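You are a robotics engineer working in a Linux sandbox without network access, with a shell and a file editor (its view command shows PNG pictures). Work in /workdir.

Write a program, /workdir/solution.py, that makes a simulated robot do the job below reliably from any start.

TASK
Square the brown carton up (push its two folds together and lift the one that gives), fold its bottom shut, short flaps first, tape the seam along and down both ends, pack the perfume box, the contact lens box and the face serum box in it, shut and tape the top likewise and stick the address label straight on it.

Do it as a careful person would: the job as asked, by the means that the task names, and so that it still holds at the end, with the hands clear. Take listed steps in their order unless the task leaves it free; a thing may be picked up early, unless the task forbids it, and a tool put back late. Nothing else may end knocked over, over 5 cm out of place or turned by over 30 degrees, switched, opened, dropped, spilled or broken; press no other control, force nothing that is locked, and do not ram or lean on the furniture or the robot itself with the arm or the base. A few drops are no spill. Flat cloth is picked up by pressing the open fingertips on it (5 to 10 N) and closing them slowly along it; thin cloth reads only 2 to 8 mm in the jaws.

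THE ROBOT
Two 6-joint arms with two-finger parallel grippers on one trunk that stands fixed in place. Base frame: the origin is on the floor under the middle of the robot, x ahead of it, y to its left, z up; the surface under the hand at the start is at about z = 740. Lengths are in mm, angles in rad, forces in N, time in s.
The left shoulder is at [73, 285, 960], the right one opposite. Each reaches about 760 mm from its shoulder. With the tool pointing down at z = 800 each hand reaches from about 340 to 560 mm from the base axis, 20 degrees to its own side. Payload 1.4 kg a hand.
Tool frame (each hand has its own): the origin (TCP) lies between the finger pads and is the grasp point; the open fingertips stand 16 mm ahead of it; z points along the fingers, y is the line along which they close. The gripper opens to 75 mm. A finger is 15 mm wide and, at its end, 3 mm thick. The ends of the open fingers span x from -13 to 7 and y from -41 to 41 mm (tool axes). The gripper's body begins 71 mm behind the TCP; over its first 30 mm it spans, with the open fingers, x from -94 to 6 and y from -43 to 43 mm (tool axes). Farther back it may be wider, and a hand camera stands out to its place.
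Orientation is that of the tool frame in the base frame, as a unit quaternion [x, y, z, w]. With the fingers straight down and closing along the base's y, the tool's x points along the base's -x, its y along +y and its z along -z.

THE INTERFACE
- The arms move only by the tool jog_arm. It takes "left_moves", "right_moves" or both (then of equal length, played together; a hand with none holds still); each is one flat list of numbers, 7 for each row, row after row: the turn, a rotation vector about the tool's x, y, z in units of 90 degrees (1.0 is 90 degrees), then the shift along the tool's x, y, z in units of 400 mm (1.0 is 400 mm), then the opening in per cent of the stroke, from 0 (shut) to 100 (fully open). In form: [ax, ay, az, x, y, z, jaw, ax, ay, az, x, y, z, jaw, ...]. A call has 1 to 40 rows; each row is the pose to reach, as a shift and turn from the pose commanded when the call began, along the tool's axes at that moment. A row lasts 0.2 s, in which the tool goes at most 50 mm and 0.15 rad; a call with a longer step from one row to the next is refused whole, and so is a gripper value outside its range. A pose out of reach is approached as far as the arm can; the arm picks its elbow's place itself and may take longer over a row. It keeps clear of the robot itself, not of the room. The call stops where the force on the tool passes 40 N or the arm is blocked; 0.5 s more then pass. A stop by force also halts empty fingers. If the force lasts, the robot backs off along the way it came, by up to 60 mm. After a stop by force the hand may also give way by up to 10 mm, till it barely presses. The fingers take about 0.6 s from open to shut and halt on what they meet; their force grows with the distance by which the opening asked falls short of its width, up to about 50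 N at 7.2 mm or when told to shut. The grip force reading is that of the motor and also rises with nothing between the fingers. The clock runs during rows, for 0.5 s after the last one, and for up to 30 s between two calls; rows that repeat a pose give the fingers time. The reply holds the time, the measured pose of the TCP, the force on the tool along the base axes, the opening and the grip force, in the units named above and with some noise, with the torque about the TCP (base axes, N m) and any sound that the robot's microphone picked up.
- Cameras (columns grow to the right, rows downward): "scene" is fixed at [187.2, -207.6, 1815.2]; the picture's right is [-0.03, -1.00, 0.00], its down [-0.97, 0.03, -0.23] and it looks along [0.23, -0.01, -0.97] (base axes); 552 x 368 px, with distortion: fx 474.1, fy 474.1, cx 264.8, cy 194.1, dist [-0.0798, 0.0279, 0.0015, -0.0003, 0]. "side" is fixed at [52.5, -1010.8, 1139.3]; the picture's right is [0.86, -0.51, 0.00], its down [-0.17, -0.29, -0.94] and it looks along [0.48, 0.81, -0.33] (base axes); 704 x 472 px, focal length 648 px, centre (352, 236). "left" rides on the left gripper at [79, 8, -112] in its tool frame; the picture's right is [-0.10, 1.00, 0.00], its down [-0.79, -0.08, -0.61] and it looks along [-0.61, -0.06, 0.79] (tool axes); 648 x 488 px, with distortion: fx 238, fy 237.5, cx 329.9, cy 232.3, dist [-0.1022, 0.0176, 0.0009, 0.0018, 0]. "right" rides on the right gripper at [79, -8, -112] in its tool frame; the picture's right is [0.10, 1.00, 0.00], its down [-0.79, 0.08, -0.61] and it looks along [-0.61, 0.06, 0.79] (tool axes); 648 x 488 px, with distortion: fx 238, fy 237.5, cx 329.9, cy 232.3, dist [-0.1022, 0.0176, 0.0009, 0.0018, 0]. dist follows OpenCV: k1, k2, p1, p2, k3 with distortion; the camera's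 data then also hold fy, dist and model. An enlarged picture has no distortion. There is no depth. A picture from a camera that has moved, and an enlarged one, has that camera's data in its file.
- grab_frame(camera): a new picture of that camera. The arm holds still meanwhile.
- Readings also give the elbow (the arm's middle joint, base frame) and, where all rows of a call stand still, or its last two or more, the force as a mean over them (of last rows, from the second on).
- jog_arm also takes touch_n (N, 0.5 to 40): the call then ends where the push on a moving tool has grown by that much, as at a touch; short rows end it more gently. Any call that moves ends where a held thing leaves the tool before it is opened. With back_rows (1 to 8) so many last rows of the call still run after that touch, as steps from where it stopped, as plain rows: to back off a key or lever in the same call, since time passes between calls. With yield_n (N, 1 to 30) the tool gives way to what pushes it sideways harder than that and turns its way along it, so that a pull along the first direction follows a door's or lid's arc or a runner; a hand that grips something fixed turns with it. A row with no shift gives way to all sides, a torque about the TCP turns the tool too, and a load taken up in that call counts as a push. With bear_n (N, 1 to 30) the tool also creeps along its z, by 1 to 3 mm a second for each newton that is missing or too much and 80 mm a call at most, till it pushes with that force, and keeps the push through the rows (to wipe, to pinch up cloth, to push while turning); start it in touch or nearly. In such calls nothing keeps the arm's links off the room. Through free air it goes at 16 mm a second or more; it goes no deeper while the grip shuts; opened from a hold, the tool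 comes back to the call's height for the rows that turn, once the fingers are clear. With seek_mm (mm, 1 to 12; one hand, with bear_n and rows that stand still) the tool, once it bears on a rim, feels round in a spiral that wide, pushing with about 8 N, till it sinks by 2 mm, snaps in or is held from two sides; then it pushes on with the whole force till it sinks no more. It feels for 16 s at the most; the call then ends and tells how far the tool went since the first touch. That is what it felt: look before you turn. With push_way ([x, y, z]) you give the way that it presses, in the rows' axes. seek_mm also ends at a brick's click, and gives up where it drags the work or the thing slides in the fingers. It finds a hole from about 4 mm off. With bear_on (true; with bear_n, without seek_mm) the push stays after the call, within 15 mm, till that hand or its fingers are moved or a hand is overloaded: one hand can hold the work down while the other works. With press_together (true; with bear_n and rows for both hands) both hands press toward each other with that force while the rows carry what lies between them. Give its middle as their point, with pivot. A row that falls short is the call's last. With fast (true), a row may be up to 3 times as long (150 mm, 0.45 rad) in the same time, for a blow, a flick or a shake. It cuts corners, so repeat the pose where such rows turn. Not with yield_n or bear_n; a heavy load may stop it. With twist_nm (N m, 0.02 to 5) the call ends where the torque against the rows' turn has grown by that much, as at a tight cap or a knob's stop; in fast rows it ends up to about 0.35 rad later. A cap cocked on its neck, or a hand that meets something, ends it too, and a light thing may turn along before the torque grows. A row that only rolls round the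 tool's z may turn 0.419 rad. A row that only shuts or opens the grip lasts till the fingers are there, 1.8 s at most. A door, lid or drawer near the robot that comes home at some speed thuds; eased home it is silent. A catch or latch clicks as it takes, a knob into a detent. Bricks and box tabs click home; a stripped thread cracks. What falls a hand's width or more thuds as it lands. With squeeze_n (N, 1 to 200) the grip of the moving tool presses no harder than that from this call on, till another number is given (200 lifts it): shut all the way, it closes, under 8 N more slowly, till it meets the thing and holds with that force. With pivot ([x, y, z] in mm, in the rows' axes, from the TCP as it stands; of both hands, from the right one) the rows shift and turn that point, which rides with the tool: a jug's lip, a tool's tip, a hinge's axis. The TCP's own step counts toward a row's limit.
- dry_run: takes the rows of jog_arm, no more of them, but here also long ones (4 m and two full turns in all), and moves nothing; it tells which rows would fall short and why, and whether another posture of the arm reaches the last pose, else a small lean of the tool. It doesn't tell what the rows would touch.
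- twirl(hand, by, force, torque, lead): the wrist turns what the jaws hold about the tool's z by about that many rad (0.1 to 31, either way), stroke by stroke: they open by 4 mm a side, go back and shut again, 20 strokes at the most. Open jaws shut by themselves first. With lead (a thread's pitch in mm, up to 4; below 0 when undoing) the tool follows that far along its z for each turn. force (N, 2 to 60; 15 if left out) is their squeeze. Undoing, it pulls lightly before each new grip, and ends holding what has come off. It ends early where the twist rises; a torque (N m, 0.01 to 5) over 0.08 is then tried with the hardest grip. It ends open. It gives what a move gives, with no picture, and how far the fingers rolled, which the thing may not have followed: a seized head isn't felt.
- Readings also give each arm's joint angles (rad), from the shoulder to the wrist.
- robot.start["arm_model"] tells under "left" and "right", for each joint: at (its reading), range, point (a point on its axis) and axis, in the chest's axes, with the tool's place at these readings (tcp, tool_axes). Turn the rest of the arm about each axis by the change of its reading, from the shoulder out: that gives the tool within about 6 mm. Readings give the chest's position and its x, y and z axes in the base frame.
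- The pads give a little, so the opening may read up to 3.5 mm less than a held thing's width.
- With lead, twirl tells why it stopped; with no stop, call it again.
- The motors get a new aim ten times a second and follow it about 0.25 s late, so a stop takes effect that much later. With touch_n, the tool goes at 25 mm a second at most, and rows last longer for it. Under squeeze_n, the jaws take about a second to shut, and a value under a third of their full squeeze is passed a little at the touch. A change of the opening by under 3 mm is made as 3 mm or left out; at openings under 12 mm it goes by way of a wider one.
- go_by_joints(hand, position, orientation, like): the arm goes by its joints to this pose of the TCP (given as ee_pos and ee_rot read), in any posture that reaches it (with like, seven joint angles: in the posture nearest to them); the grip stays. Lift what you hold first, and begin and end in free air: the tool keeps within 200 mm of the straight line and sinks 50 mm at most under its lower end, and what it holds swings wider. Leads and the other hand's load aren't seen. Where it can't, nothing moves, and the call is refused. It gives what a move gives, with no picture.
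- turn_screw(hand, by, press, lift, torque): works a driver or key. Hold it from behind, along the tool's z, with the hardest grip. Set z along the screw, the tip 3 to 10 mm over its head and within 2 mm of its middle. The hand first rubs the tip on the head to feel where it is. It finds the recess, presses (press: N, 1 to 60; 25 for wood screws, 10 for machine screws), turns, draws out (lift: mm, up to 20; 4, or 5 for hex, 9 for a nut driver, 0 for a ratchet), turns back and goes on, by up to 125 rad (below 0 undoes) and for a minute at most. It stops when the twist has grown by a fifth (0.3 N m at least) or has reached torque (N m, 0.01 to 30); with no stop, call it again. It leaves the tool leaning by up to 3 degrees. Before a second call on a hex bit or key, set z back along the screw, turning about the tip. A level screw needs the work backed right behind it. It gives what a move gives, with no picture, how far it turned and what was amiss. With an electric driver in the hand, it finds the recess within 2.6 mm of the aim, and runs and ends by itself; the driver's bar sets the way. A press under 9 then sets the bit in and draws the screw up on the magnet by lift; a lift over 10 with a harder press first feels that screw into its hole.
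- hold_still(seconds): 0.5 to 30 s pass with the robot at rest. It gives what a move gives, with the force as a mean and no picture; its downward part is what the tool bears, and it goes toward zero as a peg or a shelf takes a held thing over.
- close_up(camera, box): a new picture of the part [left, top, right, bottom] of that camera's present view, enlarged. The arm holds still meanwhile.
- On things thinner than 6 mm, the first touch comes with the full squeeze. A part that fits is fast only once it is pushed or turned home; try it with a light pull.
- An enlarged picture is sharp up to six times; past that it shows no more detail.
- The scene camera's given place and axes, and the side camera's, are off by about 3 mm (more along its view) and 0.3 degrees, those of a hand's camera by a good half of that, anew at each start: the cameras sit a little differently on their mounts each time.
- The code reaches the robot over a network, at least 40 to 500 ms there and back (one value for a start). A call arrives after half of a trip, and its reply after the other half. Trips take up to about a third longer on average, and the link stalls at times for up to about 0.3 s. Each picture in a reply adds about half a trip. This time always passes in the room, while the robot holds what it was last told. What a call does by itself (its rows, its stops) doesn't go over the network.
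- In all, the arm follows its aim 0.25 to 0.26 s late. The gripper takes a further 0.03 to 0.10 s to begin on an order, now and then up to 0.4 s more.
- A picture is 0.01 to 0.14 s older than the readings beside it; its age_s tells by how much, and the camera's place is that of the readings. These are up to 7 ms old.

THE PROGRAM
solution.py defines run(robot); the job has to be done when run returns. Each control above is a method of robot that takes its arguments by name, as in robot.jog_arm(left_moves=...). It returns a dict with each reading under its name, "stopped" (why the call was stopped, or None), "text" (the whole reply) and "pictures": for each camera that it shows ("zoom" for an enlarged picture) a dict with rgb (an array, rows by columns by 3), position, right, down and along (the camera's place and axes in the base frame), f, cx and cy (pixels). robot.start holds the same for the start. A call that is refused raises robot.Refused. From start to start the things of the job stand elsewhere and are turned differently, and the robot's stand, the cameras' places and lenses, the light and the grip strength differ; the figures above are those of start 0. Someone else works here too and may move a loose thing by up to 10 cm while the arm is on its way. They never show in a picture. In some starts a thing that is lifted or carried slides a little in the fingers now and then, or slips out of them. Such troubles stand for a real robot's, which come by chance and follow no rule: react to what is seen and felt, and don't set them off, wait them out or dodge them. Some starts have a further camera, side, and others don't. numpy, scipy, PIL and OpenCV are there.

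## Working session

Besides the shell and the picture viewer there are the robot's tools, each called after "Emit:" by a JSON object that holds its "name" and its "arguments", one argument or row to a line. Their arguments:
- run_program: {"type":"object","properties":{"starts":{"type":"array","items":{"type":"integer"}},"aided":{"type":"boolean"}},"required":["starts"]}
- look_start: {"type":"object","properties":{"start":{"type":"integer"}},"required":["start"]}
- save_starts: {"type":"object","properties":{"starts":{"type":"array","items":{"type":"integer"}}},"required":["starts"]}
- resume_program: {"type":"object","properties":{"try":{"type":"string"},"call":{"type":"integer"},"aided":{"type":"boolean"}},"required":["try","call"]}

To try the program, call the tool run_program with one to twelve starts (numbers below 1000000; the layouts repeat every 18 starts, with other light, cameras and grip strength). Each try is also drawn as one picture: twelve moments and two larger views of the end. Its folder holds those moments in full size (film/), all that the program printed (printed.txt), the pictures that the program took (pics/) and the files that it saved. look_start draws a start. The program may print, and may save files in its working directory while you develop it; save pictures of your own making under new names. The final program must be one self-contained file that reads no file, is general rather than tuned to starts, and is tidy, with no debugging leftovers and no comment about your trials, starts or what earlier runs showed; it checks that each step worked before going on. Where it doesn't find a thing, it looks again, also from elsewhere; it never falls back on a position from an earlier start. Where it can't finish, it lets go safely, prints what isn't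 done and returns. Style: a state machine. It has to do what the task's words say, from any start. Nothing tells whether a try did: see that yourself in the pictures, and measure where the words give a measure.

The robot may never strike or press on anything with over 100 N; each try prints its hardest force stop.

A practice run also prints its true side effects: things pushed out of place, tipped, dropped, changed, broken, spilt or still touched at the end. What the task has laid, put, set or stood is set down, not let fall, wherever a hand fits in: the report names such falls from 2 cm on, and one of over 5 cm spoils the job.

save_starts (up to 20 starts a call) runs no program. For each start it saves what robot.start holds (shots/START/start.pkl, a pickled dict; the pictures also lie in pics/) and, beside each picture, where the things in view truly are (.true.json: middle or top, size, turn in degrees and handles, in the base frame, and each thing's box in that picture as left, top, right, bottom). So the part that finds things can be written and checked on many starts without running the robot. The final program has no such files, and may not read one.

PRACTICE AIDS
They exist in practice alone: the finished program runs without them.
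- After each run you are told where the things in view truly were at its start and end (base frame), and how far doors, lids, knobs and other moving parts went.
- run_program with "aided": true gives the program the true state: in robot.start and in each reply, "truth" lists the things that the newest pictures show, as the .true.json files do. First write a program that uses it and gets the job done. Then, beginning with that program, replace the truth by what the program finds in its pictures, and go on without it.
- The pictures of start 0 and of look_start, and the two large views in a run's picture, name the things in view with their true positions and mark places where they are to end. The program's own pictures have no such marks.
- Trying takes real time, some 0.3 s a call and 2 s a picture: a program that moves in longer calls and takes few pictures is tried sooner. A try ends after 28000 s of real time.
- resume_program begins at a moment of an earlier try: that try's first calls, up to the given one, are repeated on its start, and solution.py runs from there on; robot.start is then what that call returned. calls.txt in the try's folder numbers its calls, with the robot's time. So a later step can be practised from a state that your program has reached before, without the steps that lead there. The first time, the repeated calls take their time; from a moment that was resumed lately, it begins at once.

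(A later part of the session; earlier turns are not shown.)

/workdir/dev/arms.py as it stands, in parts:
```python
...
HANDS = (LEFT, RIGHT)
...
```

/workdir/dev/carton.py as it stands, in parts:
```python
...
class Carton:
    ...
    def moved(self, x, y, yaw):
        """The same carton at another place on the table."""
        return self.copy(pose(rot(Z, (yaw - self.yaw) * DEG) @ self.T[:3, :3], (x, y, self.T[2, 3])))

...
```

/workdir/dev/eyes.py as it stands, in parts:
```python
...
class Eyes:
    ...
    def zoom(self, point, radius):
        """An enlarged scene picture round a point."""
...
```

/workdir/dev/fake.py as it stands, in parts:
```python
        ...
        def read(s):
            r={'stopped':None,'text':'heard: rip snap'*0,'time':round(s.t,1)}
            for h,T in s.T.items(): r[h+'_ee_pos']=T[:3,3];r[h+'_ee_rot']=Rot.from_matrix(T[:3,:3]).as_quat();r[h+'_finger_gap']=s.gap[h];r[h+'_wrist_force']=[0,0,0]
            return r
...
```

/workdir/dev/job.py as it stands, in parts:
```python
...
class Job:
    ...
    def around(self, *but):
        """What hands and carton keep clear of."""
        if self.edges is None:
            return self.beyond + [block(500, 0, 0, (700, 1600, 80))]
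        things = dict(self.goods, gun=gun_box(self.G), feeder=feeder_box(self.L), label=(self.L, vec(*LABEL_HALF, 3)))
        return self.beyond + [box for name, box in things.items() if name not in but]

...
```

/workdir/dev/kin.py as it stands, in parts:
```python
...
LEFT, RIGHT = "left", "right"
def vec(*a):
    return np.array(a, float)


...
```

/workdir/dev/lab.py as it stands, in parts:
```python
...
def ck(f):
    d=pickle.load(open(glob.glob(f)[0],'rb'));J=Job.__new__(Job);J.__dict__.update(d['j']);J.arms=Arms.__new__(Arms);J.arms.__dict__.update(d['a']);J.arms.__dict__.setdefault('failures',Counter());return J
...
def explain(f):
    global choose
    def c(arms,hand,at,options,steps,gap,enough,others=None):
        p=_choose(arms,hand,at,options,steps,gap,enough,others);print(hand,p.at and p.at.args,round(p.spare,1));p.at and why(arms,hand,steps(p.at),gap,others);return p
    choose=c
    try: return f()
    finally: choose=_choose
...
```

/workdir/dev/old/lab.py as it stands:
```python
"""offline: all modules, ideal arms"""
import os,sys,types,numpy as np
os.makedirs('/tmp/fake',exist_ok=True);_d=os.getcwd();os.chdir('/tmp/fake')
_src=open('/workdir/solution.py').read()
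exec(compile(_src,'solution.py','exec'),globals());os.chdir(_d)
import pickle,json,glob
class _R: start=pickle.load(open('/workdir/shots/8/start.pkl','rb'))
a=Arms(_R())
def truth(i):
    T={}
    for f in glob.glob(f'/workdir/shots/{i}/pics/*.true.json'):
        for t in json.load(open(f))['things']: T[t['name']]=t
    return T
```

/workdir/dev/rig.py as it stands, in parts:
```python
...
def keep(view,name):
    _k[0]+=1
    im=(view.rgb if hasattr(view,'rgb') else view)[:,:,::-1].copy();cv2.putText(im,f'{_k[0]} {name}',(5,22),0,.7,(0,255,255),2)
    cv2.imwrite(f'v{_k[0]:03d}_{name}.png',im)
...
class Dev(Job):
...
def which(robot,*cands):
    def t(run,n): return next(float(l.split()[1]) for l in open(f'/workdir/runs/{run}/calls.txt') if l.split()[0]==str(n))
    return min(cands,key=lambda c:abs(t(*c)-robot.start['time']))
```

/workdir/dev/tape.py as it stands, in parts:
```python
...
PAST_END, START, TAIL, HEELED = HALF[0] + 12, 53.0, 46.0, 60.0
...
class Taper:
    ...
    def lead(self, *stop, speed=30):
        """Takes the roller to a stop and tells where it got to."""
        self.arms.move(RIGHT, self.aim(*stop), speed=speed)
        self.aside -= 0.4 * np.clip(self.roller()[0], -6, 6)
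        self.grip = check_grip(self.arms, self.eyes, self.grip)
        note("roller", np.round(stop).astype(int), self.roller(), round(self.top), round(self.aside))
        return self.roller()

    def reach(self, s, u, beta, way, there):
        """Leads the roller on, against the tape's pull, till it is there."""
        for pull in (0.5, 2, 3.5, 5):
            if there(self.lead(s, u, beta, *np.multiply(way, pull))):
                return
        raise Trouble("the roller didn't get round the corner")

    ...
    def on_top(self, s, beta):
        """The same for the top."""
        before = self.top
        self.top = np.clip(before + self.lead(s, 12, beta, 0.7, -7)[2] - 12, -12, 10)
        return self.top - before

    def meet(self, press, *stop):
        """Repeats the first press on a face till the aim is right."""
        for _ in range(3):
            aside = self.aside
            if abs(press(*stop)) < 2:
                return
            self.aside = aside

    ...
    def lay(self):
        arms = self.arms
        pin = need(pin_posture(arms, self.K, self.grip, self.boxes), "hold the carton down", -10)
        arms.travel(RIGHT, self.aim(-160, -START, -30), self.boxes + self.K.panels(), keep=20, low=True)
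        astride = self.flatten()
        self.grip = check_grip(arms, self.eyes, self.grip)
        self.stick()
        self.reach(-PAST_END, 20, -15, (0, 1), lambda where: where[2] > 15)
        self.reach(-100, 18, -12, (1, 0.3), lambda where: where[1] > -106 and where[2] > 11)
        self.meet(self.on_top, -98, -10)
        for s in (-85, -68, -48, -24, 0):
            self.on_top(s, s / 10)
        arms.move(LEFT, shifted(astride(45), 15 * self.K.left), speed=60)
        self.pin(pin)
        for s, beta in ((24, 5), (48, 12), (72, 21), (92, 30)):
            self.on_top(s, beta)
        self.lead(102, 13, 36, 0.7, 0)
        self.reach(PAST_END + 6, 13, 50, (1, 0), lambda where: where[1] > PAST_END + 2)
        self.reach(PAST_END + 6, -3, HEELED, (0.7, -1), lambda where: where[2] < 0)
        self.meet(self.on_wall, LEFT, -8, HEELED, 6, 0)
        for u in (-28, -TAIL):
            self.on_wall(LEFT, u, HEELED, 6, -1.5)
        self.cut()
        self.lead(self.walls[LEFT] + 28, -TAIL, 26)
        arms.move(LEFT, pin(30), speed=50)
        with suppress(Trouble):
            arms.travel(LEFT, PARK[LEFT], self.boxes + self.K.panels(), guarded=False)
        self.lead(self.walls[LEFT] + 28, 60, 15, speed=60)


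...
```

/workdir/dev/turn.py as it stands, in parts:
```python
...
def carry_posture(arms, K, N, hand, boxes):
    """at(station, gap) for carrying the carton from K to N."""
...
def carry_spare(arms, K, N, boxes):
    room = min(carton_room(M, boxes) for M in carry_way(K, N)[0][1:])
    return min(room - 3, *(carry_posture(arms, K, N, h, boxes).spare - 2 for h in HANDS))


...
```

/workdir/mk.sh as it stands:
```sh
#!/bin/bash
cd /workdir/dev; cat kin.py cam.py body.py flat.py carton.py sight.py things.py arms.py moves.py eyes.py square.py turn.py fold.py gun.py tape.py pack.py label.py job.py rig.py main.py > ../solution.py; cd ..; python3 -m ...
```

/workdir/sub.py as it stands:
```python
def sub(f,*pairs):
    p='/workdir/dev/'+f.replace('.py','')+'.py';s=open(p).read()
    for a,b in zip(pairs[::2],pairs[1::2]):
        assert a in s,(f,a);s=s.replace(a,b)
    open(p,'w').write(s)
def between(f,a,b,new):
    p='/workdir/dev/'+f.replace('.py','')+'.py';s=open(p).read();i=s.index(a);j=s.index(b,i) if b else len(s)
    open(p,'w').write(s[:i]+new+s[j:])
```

```bash
cd /workdir && cat > /tmp/e.py <<'E'
from sub import *
sub('tape','''        self.reach(-PAST_END, 20, -15, (0, 1), lambda where: where[2] > 15)
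        self.reach(-100, 18, -12, (1, 0.3), lambda where: where[1] > -106 and where[2] > 11)
        self.meet(self.on_top, -98, -10)
        for s in (-85, -68, -48, -24, 0):
''','''        wall = self.walls[RIGHT]
        self.reach(wall, 20, -15, (0, 1), lambda where: where[2] > 15)
        self.reach(wall + 20, 18, -12, (1, 0.3), lambda where: where[1] > wall + 14 and where[2] > 11)
        self.meet(self.on_top, wall + 22, -10)
        for s in np.linspace(wall + 38, 0, 5):
''','''(72, 21), (92, 30)):
            self.on_top(s, beta)
''','''(72, 21)):
            self.on_top(s, beta)
        self.lead(92, 12, 30, 0.7, -7)
''')
E
PYTHONPATH=. python3 /tmp/e.py; cat > dev/main.py <<'E'
def run(robot):
    J = Dev(robot, 'turn_over', resume=which(robot, ('090_start2013', 321), ('090_start1020', 307)))
    J.run()
    keep(J.eyes.zoom(vec(700, -200, 850), 150), 'leaflet')
E
./mk.sh; OMP_NUM_THREADS=1 timeout 560 python3 dev/fake.py 0 1 3 4 5 9 12 15 17
```

```text
0 cpu 52 sim 1369 place 320 -275 L yaw 0 skew 2 [0 0 0 0] -1.4 | place 320 -275 L yaw 0 skew 2 [0 0 0 0] -1.4 | place 320 -185 S yaw 4 skew 85 [0 0 0 0] -5.6 | place 310 -30 U yaw -30 skew 90 [0 0 0 0] -17.0
1 cpu 37 sim 1207 
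3 cpu 28 sim 1190 
4 cpu 33 sim 1179 
5 cpu 37 sim 1174 
9 cpu 39 sim 1253 place 310 -110 U yaw -46 skew 90 [0 0 0 0] -3.8
12 cpu 33 sim 1207 
15 cpu 39 sim 1236 
17 cpu 38 sim 1254 place 310 -110 U yaw -38 skew 90 [0 0 0 0] -1.5
```

```bash
cd /workdir && grep -h '\. place' runs/090_start1008/log.txt; grep -h '\. place' /tmp/fake0/log.txt
```

```text
  . place 320 -275 L yaw -0 skew 2 [0 0 0 0] -1.3
  . place 320 -275 L yaw -0 skew 2 [0 0 0 0] -1.3
  . place 320 -140 S yaw 4 skew 93 [0 0 0 0] -5.9
  . place 281 -192 S yaw -3 skew 93 [0 0 0 0] -0.4
  . place 360 -140 S yaw -3 skew 88 [ 2  1  0 -1] 7
  . place 385 -170 S yaw 43 skew 88 [43 87 45 87] 6
  . place 370 -210 L yaw 12 skew 90 [0 0 0 0] -4.5
  . place 395 -245 L yaw -25 skew 90 [0 0 0 0] 5.7
  . place 395 -245 L yaw -25 skew 90 [0 0 0 0] 5.7
  . place 310 -30 U yaw -22 skew 90 [0 0 0 0] -14.3
  . place 391 -249 U yaw -25 skew 90 [0 0 0 0] 4.9
  . place 330 -80 U yaw -30 skew 90 [ 2  1  0 -1] -2.6
  . place 330 -80 U yaw -30 skew 90 [ 2  0 -1  1] -2.5
  . place 330 -80 U yaw -30 skew 90 [ 2  1 -1  1] -2.5
  . place 330 -80 U yaw -30 skew 90 [ 2  0 -1  1] -2.1
  . place 380 -260 U yaw -8 skew 90 [-5 87 -8 87] 2.0
  . place 385 -170 U yaw 43 skew 90 [44 87 43 87] 3.0
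  . place 350 20 U yaw 15 skew 90 [90 90 90 90] 5
  . place 320 -275 L yaw 0 skew 2 [0 0 0 0] -1.4
  . place 320 -275 L yaw 0 skew 2 [0 0 0 0] -1.4
  . place 320 -185 S yaw 4 skew 85 [0 0 0 0] -5.6
  . place 300 -207 S yaw 0 skew 85 [0 0 0 0] 3.8
  . place 340 -140 S yaw -8 skew 85 [0 0 0 0] 7
  . place 385 -170 S yaw 43 skew 90 [45 87 45 87] 5
  . place 395 -245 L yaw -25 skew 90 [0 0 0 0] 6
  . place 310 -30 U yaw -30 skew 90 [0 0 0 0] -17.0
  . place 395 -245 U yaw -25 skew 90 [0 0 0 0] 8
  . place 330 -110 U yaw -30 skew 90 [0 0 0 0] 1.5
  . place 380 -260 U yaw -8 skew 90 [-2 87 -2 87] 2.0
  . place 385 -170 U yaw 43 skew 90 [45 87 45 87] 5
  . place 350 20 U yaw 5 skew 90 [90 90 90 90] 5
```

Emit:
{"name": "resume_program", "arguments": {
  "try": "090_start2013",
  "call": 321
}}

```text
start 2013: the program ran to its end; ended at 705 s after 134 calls; force stops 0; side effects: none; picture: runs/094_start2013/film.png
truly, at the start (base frame, mm): brown carton middle [387.0, -120.0, 742.0], turned -83.0 degrees; perfume box middle [371.0, 71.0, 758.0], turned -76.0 degrees; brown carton inside top [342.0, -126.0, 818.0], turned -83.0 degrees; contact lens box middle [436.0, 280.0, 753.0], turned -6.0 degrees; face serum box middle [272.0, 127.0, 757.0], turned -149.0 degrees; address label middle [519.0, 78.0, 815.0], turned -68.0 degrees; brown carton left bottom flap middle [299.0, -100.0, 748.0], turned to 0.0 degrees (shut 90.0, open 0.0); brown carton front bottom flap middle [299.0, -131.0, 742.0], turned to 0.0 degrees (shut 90.0, open 0.0); brown carton left wall middle [383.0, -90.0, 748.0], turned to 2.0 degrees (shut 90.0, open 0.0); brown carton back bottom flap middle [316.0, -280.0, 751.0], turned to 0.0 degrees (shut 90.0, open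 0.0); brown carton left top flap middle [467.0, -80.0, 748.0], turned to 0.0 degrees (shut 90.0, open 0.0); brown carton front top flap middle [475.0, -110.0, 742.0], turned to 0.0 degrees (shut 90.0, open 0.0); brown carton back wall middle [405.0, -269.0, 751.0], turned to 178.0 degrees (shut 90.0, open 0.0); brown carton back top flap middle [493.0, -258.0, 751.0], turned to 0.0 degrees (shut 90.0, open 0.0); label feeder middle [550.0, 91.0, 777.0], turned -68.0 degrees
truly, at the end (base frame, mm): brown carton middle [310.0, -181.0, 866.0], turned -49.0 degrees; perfume box middle [289.0, 166.0, 758.0], turned -94.0 degrees; brown carton inside top [368.0, -130.0, 911.0], turned -49.0 degrees; contact lens box middle [436.0, 280.0, 753.0], turned -6.0 degrees; face serum box middle [384.0, 185.0, 757.0], turned 165.0 degrees; address label middle [519.0, 78.0, 815.0], turned -68.0 degrees; brown carton right bottom flap middle [415.0, -182.0, 913.0], turned to 90.0 degrees (shut 90.0, open 0.0); brown carton left wall middle [298.0, -51.0, 866.0], turned to 89.0 degrees (shut 90.0, open 0.0); brown carton left bottom flap middle [323.0, -80.0, 913.0], turned to 90.0 degrees (shut 90.0, open 0.0); brown carton right wall middle [440.0, -211.0, 866.0], turned to 89.0 degrees (shut 90.0, open 0.0); brown carton front bottom flap middle [339.0, -155.0, 917.0], turned to 90.3 degrees (shut 90.0, open 0.0); brown carton back bottom flap middle [398.0, -106.0, 917.0], turned to 90.3 degrees (shut 90.0, open 0.0); brown carton left top flap middle [298.0, -51.0, 782.0], turned to 0.0 degrees (shut 90.0, open 0.0); brown carton back wall middle [427.0, -81.0, 866.0], turned to 91.0 degrees (shut 90.0, open 0.0); brown carton right top flap middle [439.0, -211.0, 782.0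], turned to 0.0 degrees (shut 90.0, open 0.0); brown carton front top flap middle [311.0, -180.0, 778.0], turned to 0.7 degrees (shut 90.0, open 0.0)
truly, parts that move: brown carton left bottom flap turns from 90 (shut) to 0 (open) degrees: 0 at the start, 0 to 90 on the way, 90 at the end; brown carton front bottom flap turns from 90 (shut) to 0 (open) degrees: 0 at the start, 0 to 90.3 on the way, 90.3 at the end; brown carton left wall turns from 90 (shut) to 0 (open) degrees: 2 at the start, 2 to 89 on the way, 89 at the end; brown carton back bottom flap turns from 90 (shut) to 0 (open) degrees: 0 at the start, 0 to 90.3 on the way, 90.3 at the end; brown carton left top flap turns from 90 (shut) to 0 (open) degrees: 0 at the start, 0 to 0 on the way, 0 at the end; brown carton front top flap turns from 90 (shut) to 0 (open) degrees: 0 at the start, -0.2 to 0.7 on the way, 0.7 at the end; brown carton back wall turns from 90 (shut) to 0 (open) degrees: 178 at the start, 91 to 178 on the way, 91 at the end; brown carton back top flap turns from 90 (shut) to 0 (open) degrees: 0 at the start, -0.2 to 1.2 on the way, 0.2 at the end
```

```bash
cd /workdir && sed -n '/\. flat \[.*\] \[/,$p' runs/094_start2013/log.txt | sed 's/  \. //; s/roller//' | cut -c1-120 | tr -s ' ' | tr '\n' ';'; cat > /tmp/e.py <<'E'
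import cv2,numpy as np,glob
fs=sorted(glob.glob('runs/094_start2013/v*png'))[-4:]
ims=[cv2.resize(cv2.imread(f),(640,480)) for f in fs]
ims=[(255*(i/255.)**0.7).astype(np.uint8) for i in ims]
cv2.imwrite('/tmp/a.png',np.vstack([np.hstack(ims[:2]),np.hstack(ims[2:])]))
E
python3 /tmp/e.py
```

```text
flat [-1. -2.6 -1.5] [ 0.2 5.7 -12.4]; [-143 -53 -30] [ -3. -142.2 -52.9] 0 1; [-131 -53 -30] [ -0.8 -129.4 -53. ] 0 1; .rip; [-121 -53 -30 6 0] [ 1.1 -120.9 -52.2] 0 1; .rip; [-121 -40 -28 6 1] [ 0.9 -120.7 -39.8] 0 1; .rip; [-121 -24 -26 6 1] [ -0.3 -121. -23.7] 0 1; [-121 -10 -22 5 2] [ 0.4 -120. -7.1] 0 0; [-120 20 -15 0 0] [ 1. -119.5 21.4] 0 0; [-100 18 -12 0 0] [ -2.3 -95.4 19.5] 0 1; [-98 12 -10 1 -7] [ -9.5 -92.9 5.3] 0 3; .rip; [-98 12 -10 1 -7] [ -4.8 -91.7 10.7] -7 2; [-82 12 -8 1 -7] [ 2.1 -79.6 12.8] -8 2; .rip; [-62 12 -6 1 -7] [ 1.6 -60.5 12. ] -7 1; .rip; [-41 12 -4 1 -7] [ 2.2 -41.3 12.8] -7 1; .rip; [-21 12 -2 1 -7] [ 1.9 -20.8 12.3] -7 0; .rip; [ 0 12 0 1 -7] [ 0.4 -1. 12.2] -6 0;pin [0.2 0.8 4.7] [-0.2 1.2 0.4] [ -0.5 -0.6 -15.6]; .rip; [24 12 5 1 -7] [ 0.1 25.9 12.8] -6 -1; .rip; [48 12 12 1 -7] [ 0.4 50. 13.4] -5 -1; .rip; [72 12 21 1 -7] [ 0.4 70.6 12.7] -4 -1; .rip; [92 12 30 1 -7] [-2.6 89. 13.1] -3 0; .rip; [102 13 36 1 0] [ -0. 103.8 14.4] -3 0; [127 13 50 0 0] [ 0.2 129.5 12.5] -3 0; [127 -3 60 0 0] [ 1.2 130.9 -5.2] -3 0; .rip; [121 -8 60 -6 0] [ -4. 116.9 -7.3] -3 1; [117 -8 60 -6 0] [ -3.7 113.2 -7.2] -3 1; [113 -8 60 -6 0] [ -3.4 112. -8.4] -3 1; .rip; [112 -28 60 -6 -2] [ 0.1 112.7 -30.2] -3 1; .rip; [113 -46 60 -6 -2] [ -1.6 113.2 -48.4] -3 2; [113 -46 48 -4 -2] [ 1. 113. -46.5] -3 1; .snap; [113 -46 40 -4 -2] [ -0.5 112.5 -46.6] -3 1; [141 -46 26] [ 1.1 140.3 -43. ] -3 1; [141 60 15] [ -0.9 139.2 62.5] -3 1;check_tape n=440 t=670 cpu=10;seen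 363 -134 S yaw 41 skew 90 [90 90 90 90] 0.82;tape 1.0 1.0 1.0;turn_over n=454 t=704 cpu=13;
```

View /tmp/a.png

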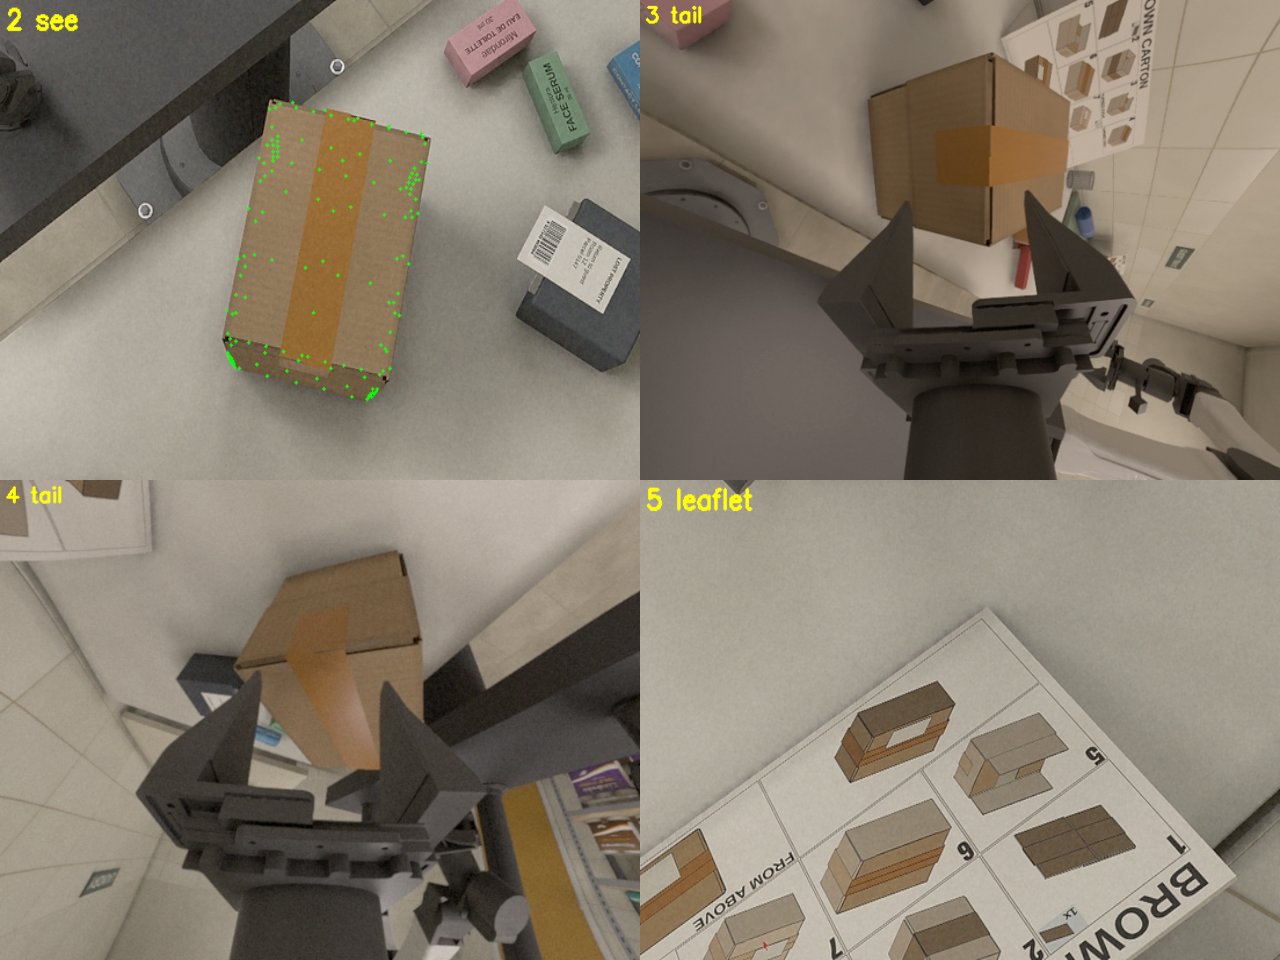

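```bash
cd /workdir
cat > /tmp/e2.py <<'E'
exec(open('dev/lab.py').read())
J=ck('runs/090_start2002/tape_403.ck');A=J.arms;K=J.K;boxes=J.around()
N=K.moved(365,-200,38)
explain(lambda:[carry_posture(A,K,N,h,boxes) for h in HANDS])
print([(n,b[0][:3,3].round().tolist(),b[1].round().tolist()) for n,b in enumerate(boxes)])
for yaw in (45,50,55,60,65,75): print(yaw,[[round(carry_spare(A,M,M,boxes)) for M in [K.moved(x,y,yaw) for x in (340,380,420)]] for y in(-120,-160,-220)])
E
python3 /tmp/e2.py; cat dev/carton.py | sed -n 1,97p
```

```text
left ((42, -15),) 8
  0 reach 32 j5 avoid 23(box10,ball18) touch 175(box0,ball0) own 79 
  1 reach 67 j5 avoid 23(box10,ball18) touch 175(box0,ball0) own 88 
  2 reach 34 j5 avoid 200(box5,ball16) touch 12(box3,ball9) own 90 
  3 reach 51 j5 avoid 211(box6,ball45) touch 12(box3,ball9) own 108 
  4 reach 68 j5 avoid 198(box6,ball45) touch 12(box3,ball9) own 98 
  5 reach 31 j5 avoid - touch 216(box0,ball0) own 133 
  6 reach 64 j5 avoid - touch 217(box0,ball0) own 138 
right ((62, 60),) -48.0
  0 reach -0 j3 avoid -48(box0,ball57) touch 154(box0,ball18) own 150 
  1 reach 47 j4 avoid 23(box8,ball0) touch 154(box0,ball20) own 144 
  2 reach 17 j3 avoid -30(box0,ball57) touch 21(box1,ball1) own 150 
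  3 reach 40 j3 avoid 26(box0,ball57) touch 21(box1,ball1) own 141 
  4 reach 46 j4 avoid 86(box0,ball57) touch 21(box1,ball1) own 143 
  5 reach -2 j3 avoid - touch 171(box0,ball27) own 131 
  6 reach 44 j4 avoid - touch 170(box0,ball28) own 119 
[(0, [850.0, -210.0, 940.0], [250.0, 270.0, 200.0]), (1, [354.0, 231.0, 757.0], [46.0, 17.0, 17.0]), (2, [380.0, 372.0, 753.0], [48.0, 22.0, 13.0]), (3, [277.0, 213.0, 758.0], [44.0, 23.0, 18.0]), (4, [422.0, -479.0, 769.0], [155.0, 64.0, 29.0]), (5, [534.0, 151.0, 778.0], [60.0, 59.0, 38.0]), (6, [501.0, 151.0, 815.0], [50.0, 30.0, 3.0])]
45 [[6, 6, -21], [6, 6, -20], [6, 6, -5]]
50 [[6, -4, -44], [6, -2, -43], [6, -1, -27]]
55 [[6, -26, -66], [6, -23, -64], [6, -21, -51]]
60 [[-5, -46, -73], [-2, -43, -64], [-5, -38, -59]]
65 [[-22, -62, -73], [-20, -54, -67], [-20, -49, -69]]
75 [[-46, -64, -84], [-46, -65, -86], [-44, -68, -92]]

# ---------------------------------------------------------------- the opened carton

LONG, WIDE, BOARD, FLAP = 210.0, 150.0, 3.6, 76.8
BOTTOM, LID = -1, 1
END_NAMES = {BOTTOM: "bottom", LID: "top"}
WALL_HALF, FLAP_HALF = (50.4, 46.8), (102.5, 72.0)
HALF = vec(LONG / 2 + BOARD, WALL_HALF[0] + BOARD / 2, WIDE / 2 + BOARD)


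class Carton:
    """Pose and shape. Its frame: origin in the middle, x along the long walls, y toward the lid, z from wall 0 to wall 2.

    Walls 0 and 2 are the long ones, 1 (at +x) and 3 the short ones. skew is the angle between walls 0 and 3;
    flaps[end][wall] is 0 in line with the wall and 90 degrees when shut.
    """

    def __init__(self, T, skew=np.pi / 2, flaps=None):
        self.T, self.skew = T, skew
        self.flaps = {end: np.zeros(4) if flaps is None else np.array(flaps[end], float) for end in (BOTTOM, LID)}

    def copy(self, T=None):
        return Carton(self.T if T is None else T, self.skew, self.flaps)

    def wall(self, i):
        """The middle of a wall's board, its direction round the carton and its outward normal, in the carton's frame."""
        slant = vec(np.cos(self.skew), 0, np.sin(self.skew))
        along = (X, slant, -X, -slant)[i]
        out = vec(along[2], 0, -along[0])
        middle = (-WIDE / 2 * slant, LONG / 2 * X, WIDE / 2 * slant, -LONG / 2 * X)[i]
        return middle + BOARD / 2 * out, along, out

    def flap(self, end, i, angle=None):
        """The middle of a flap's crease, the crease's direction, the flap's direction and its outer normal."""
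        middle, along, out = self.wall(i)
        a = self.flaps[end][i] if angle is None else angle
        return (middle + end * WALL_HALF[i % 2] * Y, along,
                end * Y * np.cos(a) - out * np.sin(a), out * np.cos(a) + end * Y * np.sin(a))

    def panels(self):
        """Walls, bottom flaps and lid flaps as boxes in the base frame."""
        boxes = []
        for i in range(4):
            middle, along, out = self.wall(i)
            boxes.append((pose(np.column_stack([along, np.cross(out, along), out]), middle),
                          vec((LONG, WIDE)[i % 2] / 2, WALL_HALF[i % 2], BOARD / 2)))
        for end in (BOTTOM, LID):
            for i in range(4):
                crease, along, way, out = self.flap(end, i)
                boxes.append((pose(np.column_stack([along, np.cross(out, along), out]), crease + way * FLAP / 2),
                              vec(FLAP_HALF[i % 2], FLAP / 2, BOARD / 2)))
        return [(self.T @ T, half) for T, half in boxes]

    def without(self, *flaps):
        """The panels but for some flaps, each given as (end, wall), and walls, each given as (0, wall)."""
        gone = [{0: 0, BOTTOM: 4, LID: 8}[end] + i for end, i in flaps]
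        return [box for k, box in enumerate(self.panels()) if k not in gone]

    @property
    def middle(self):
        return self.T[:3, 3]

    @property
    def left(self):
        """The level direction along the long walls, toward the robot's left."""
        return unit(self.T[:3, 0] * (1, 1, 0)) * np.sign(self.T[1, 0])

    @property
    def far(self):
        return np.cross(self.left, Z)

    @property
    def yaw(self):
        return np.arctan2(self.far[1], self.far[0]) / DEG

    @property
    def lying(self):
        return abs(self.T[2, 1]) < 0.5

    @property
    def upper(self):
        """The end that points up."""
        return LID if self.T[2, 1] > 0 else BOTTOM

    def facing(self, way):
        """The wall that faces that way."""
        return max(range(4), key=lambda i: self.T[:3, :3] @ self.wall(i)[2] @ way)

    def moved(self, x, y, yaw):
        """The same carton at another place on the table."""
        return self.copy(pose(rot(Z, (yaw - self.yaw) * DEG) @ self.T[:3, :3], (x, y, self.T[2, 3])))

    def set_down(self, T=None):
        """The carton turned as T, and resting on the table."""
        T = self.T if T is None else T
        low = min(B[2, 3] - np.abs(B[2, :3]) @ half for B, half in self.copy(T).panels())
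        return self.copy(shifted(T, (TABLE - low) * Z))
```

```bash
cd /workdir && ls && cat mk.sh && cat dev/main.py && wc -l dev/*.py && ls runs | tail -8 && df -h . | tail -1
```

```text
__pycache__
dev
log.txt
mk.sh
pics
runs
shots
solution.py
start0
sub.py
v.py
#!/bin/bash
cd /workdir/dev; cat kin.py cam.py body.py flat.py carton.py sight.py things.py arms.py moves.py eyes.py square.py turn.py fold.py gun.py tape.py pack.py label.py job.py rig.py main.py > ../solution.py; cd ..; python3 -m py_compile solution.py
def run(robot):
    J = Dev(robot, 'turn_over', resume=which(robot, ('090_start2013', 321), ('090_start1020', 307)))
    J.run()
    keep(J.eyes.zoom(vec(700, -200, 850), 150), 'leaflet')
   307 dev/arms.py
    63 dev/body.py
   231 dev/cam.py
    97 dev/carton.py
   122 dev/eyes.py
    70 dev/fake.py
    37 dev/flat.py
   199 dev/fold.py
   154 dev/gun.py
   603 dev/job.py
   131 dev/kin.py
    50 dev/lab.py
   122 dev/label.py
     4 dev/main.py
    88 dev/moves.py
   155 dev/pack.py
    88 dev/rig.py
   157 dev/sight.py
   191 dev/square.py
   208 dev/tape.py
    93 dev/things.py
   169 dev/turn.py
  3339 total
090_start2006
090_start2008
090_start2013
090_start2014
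091_start2013
092_start1020
093_start2013
094_start2013
/dev/vda        252G   33G   49G  41% /
```

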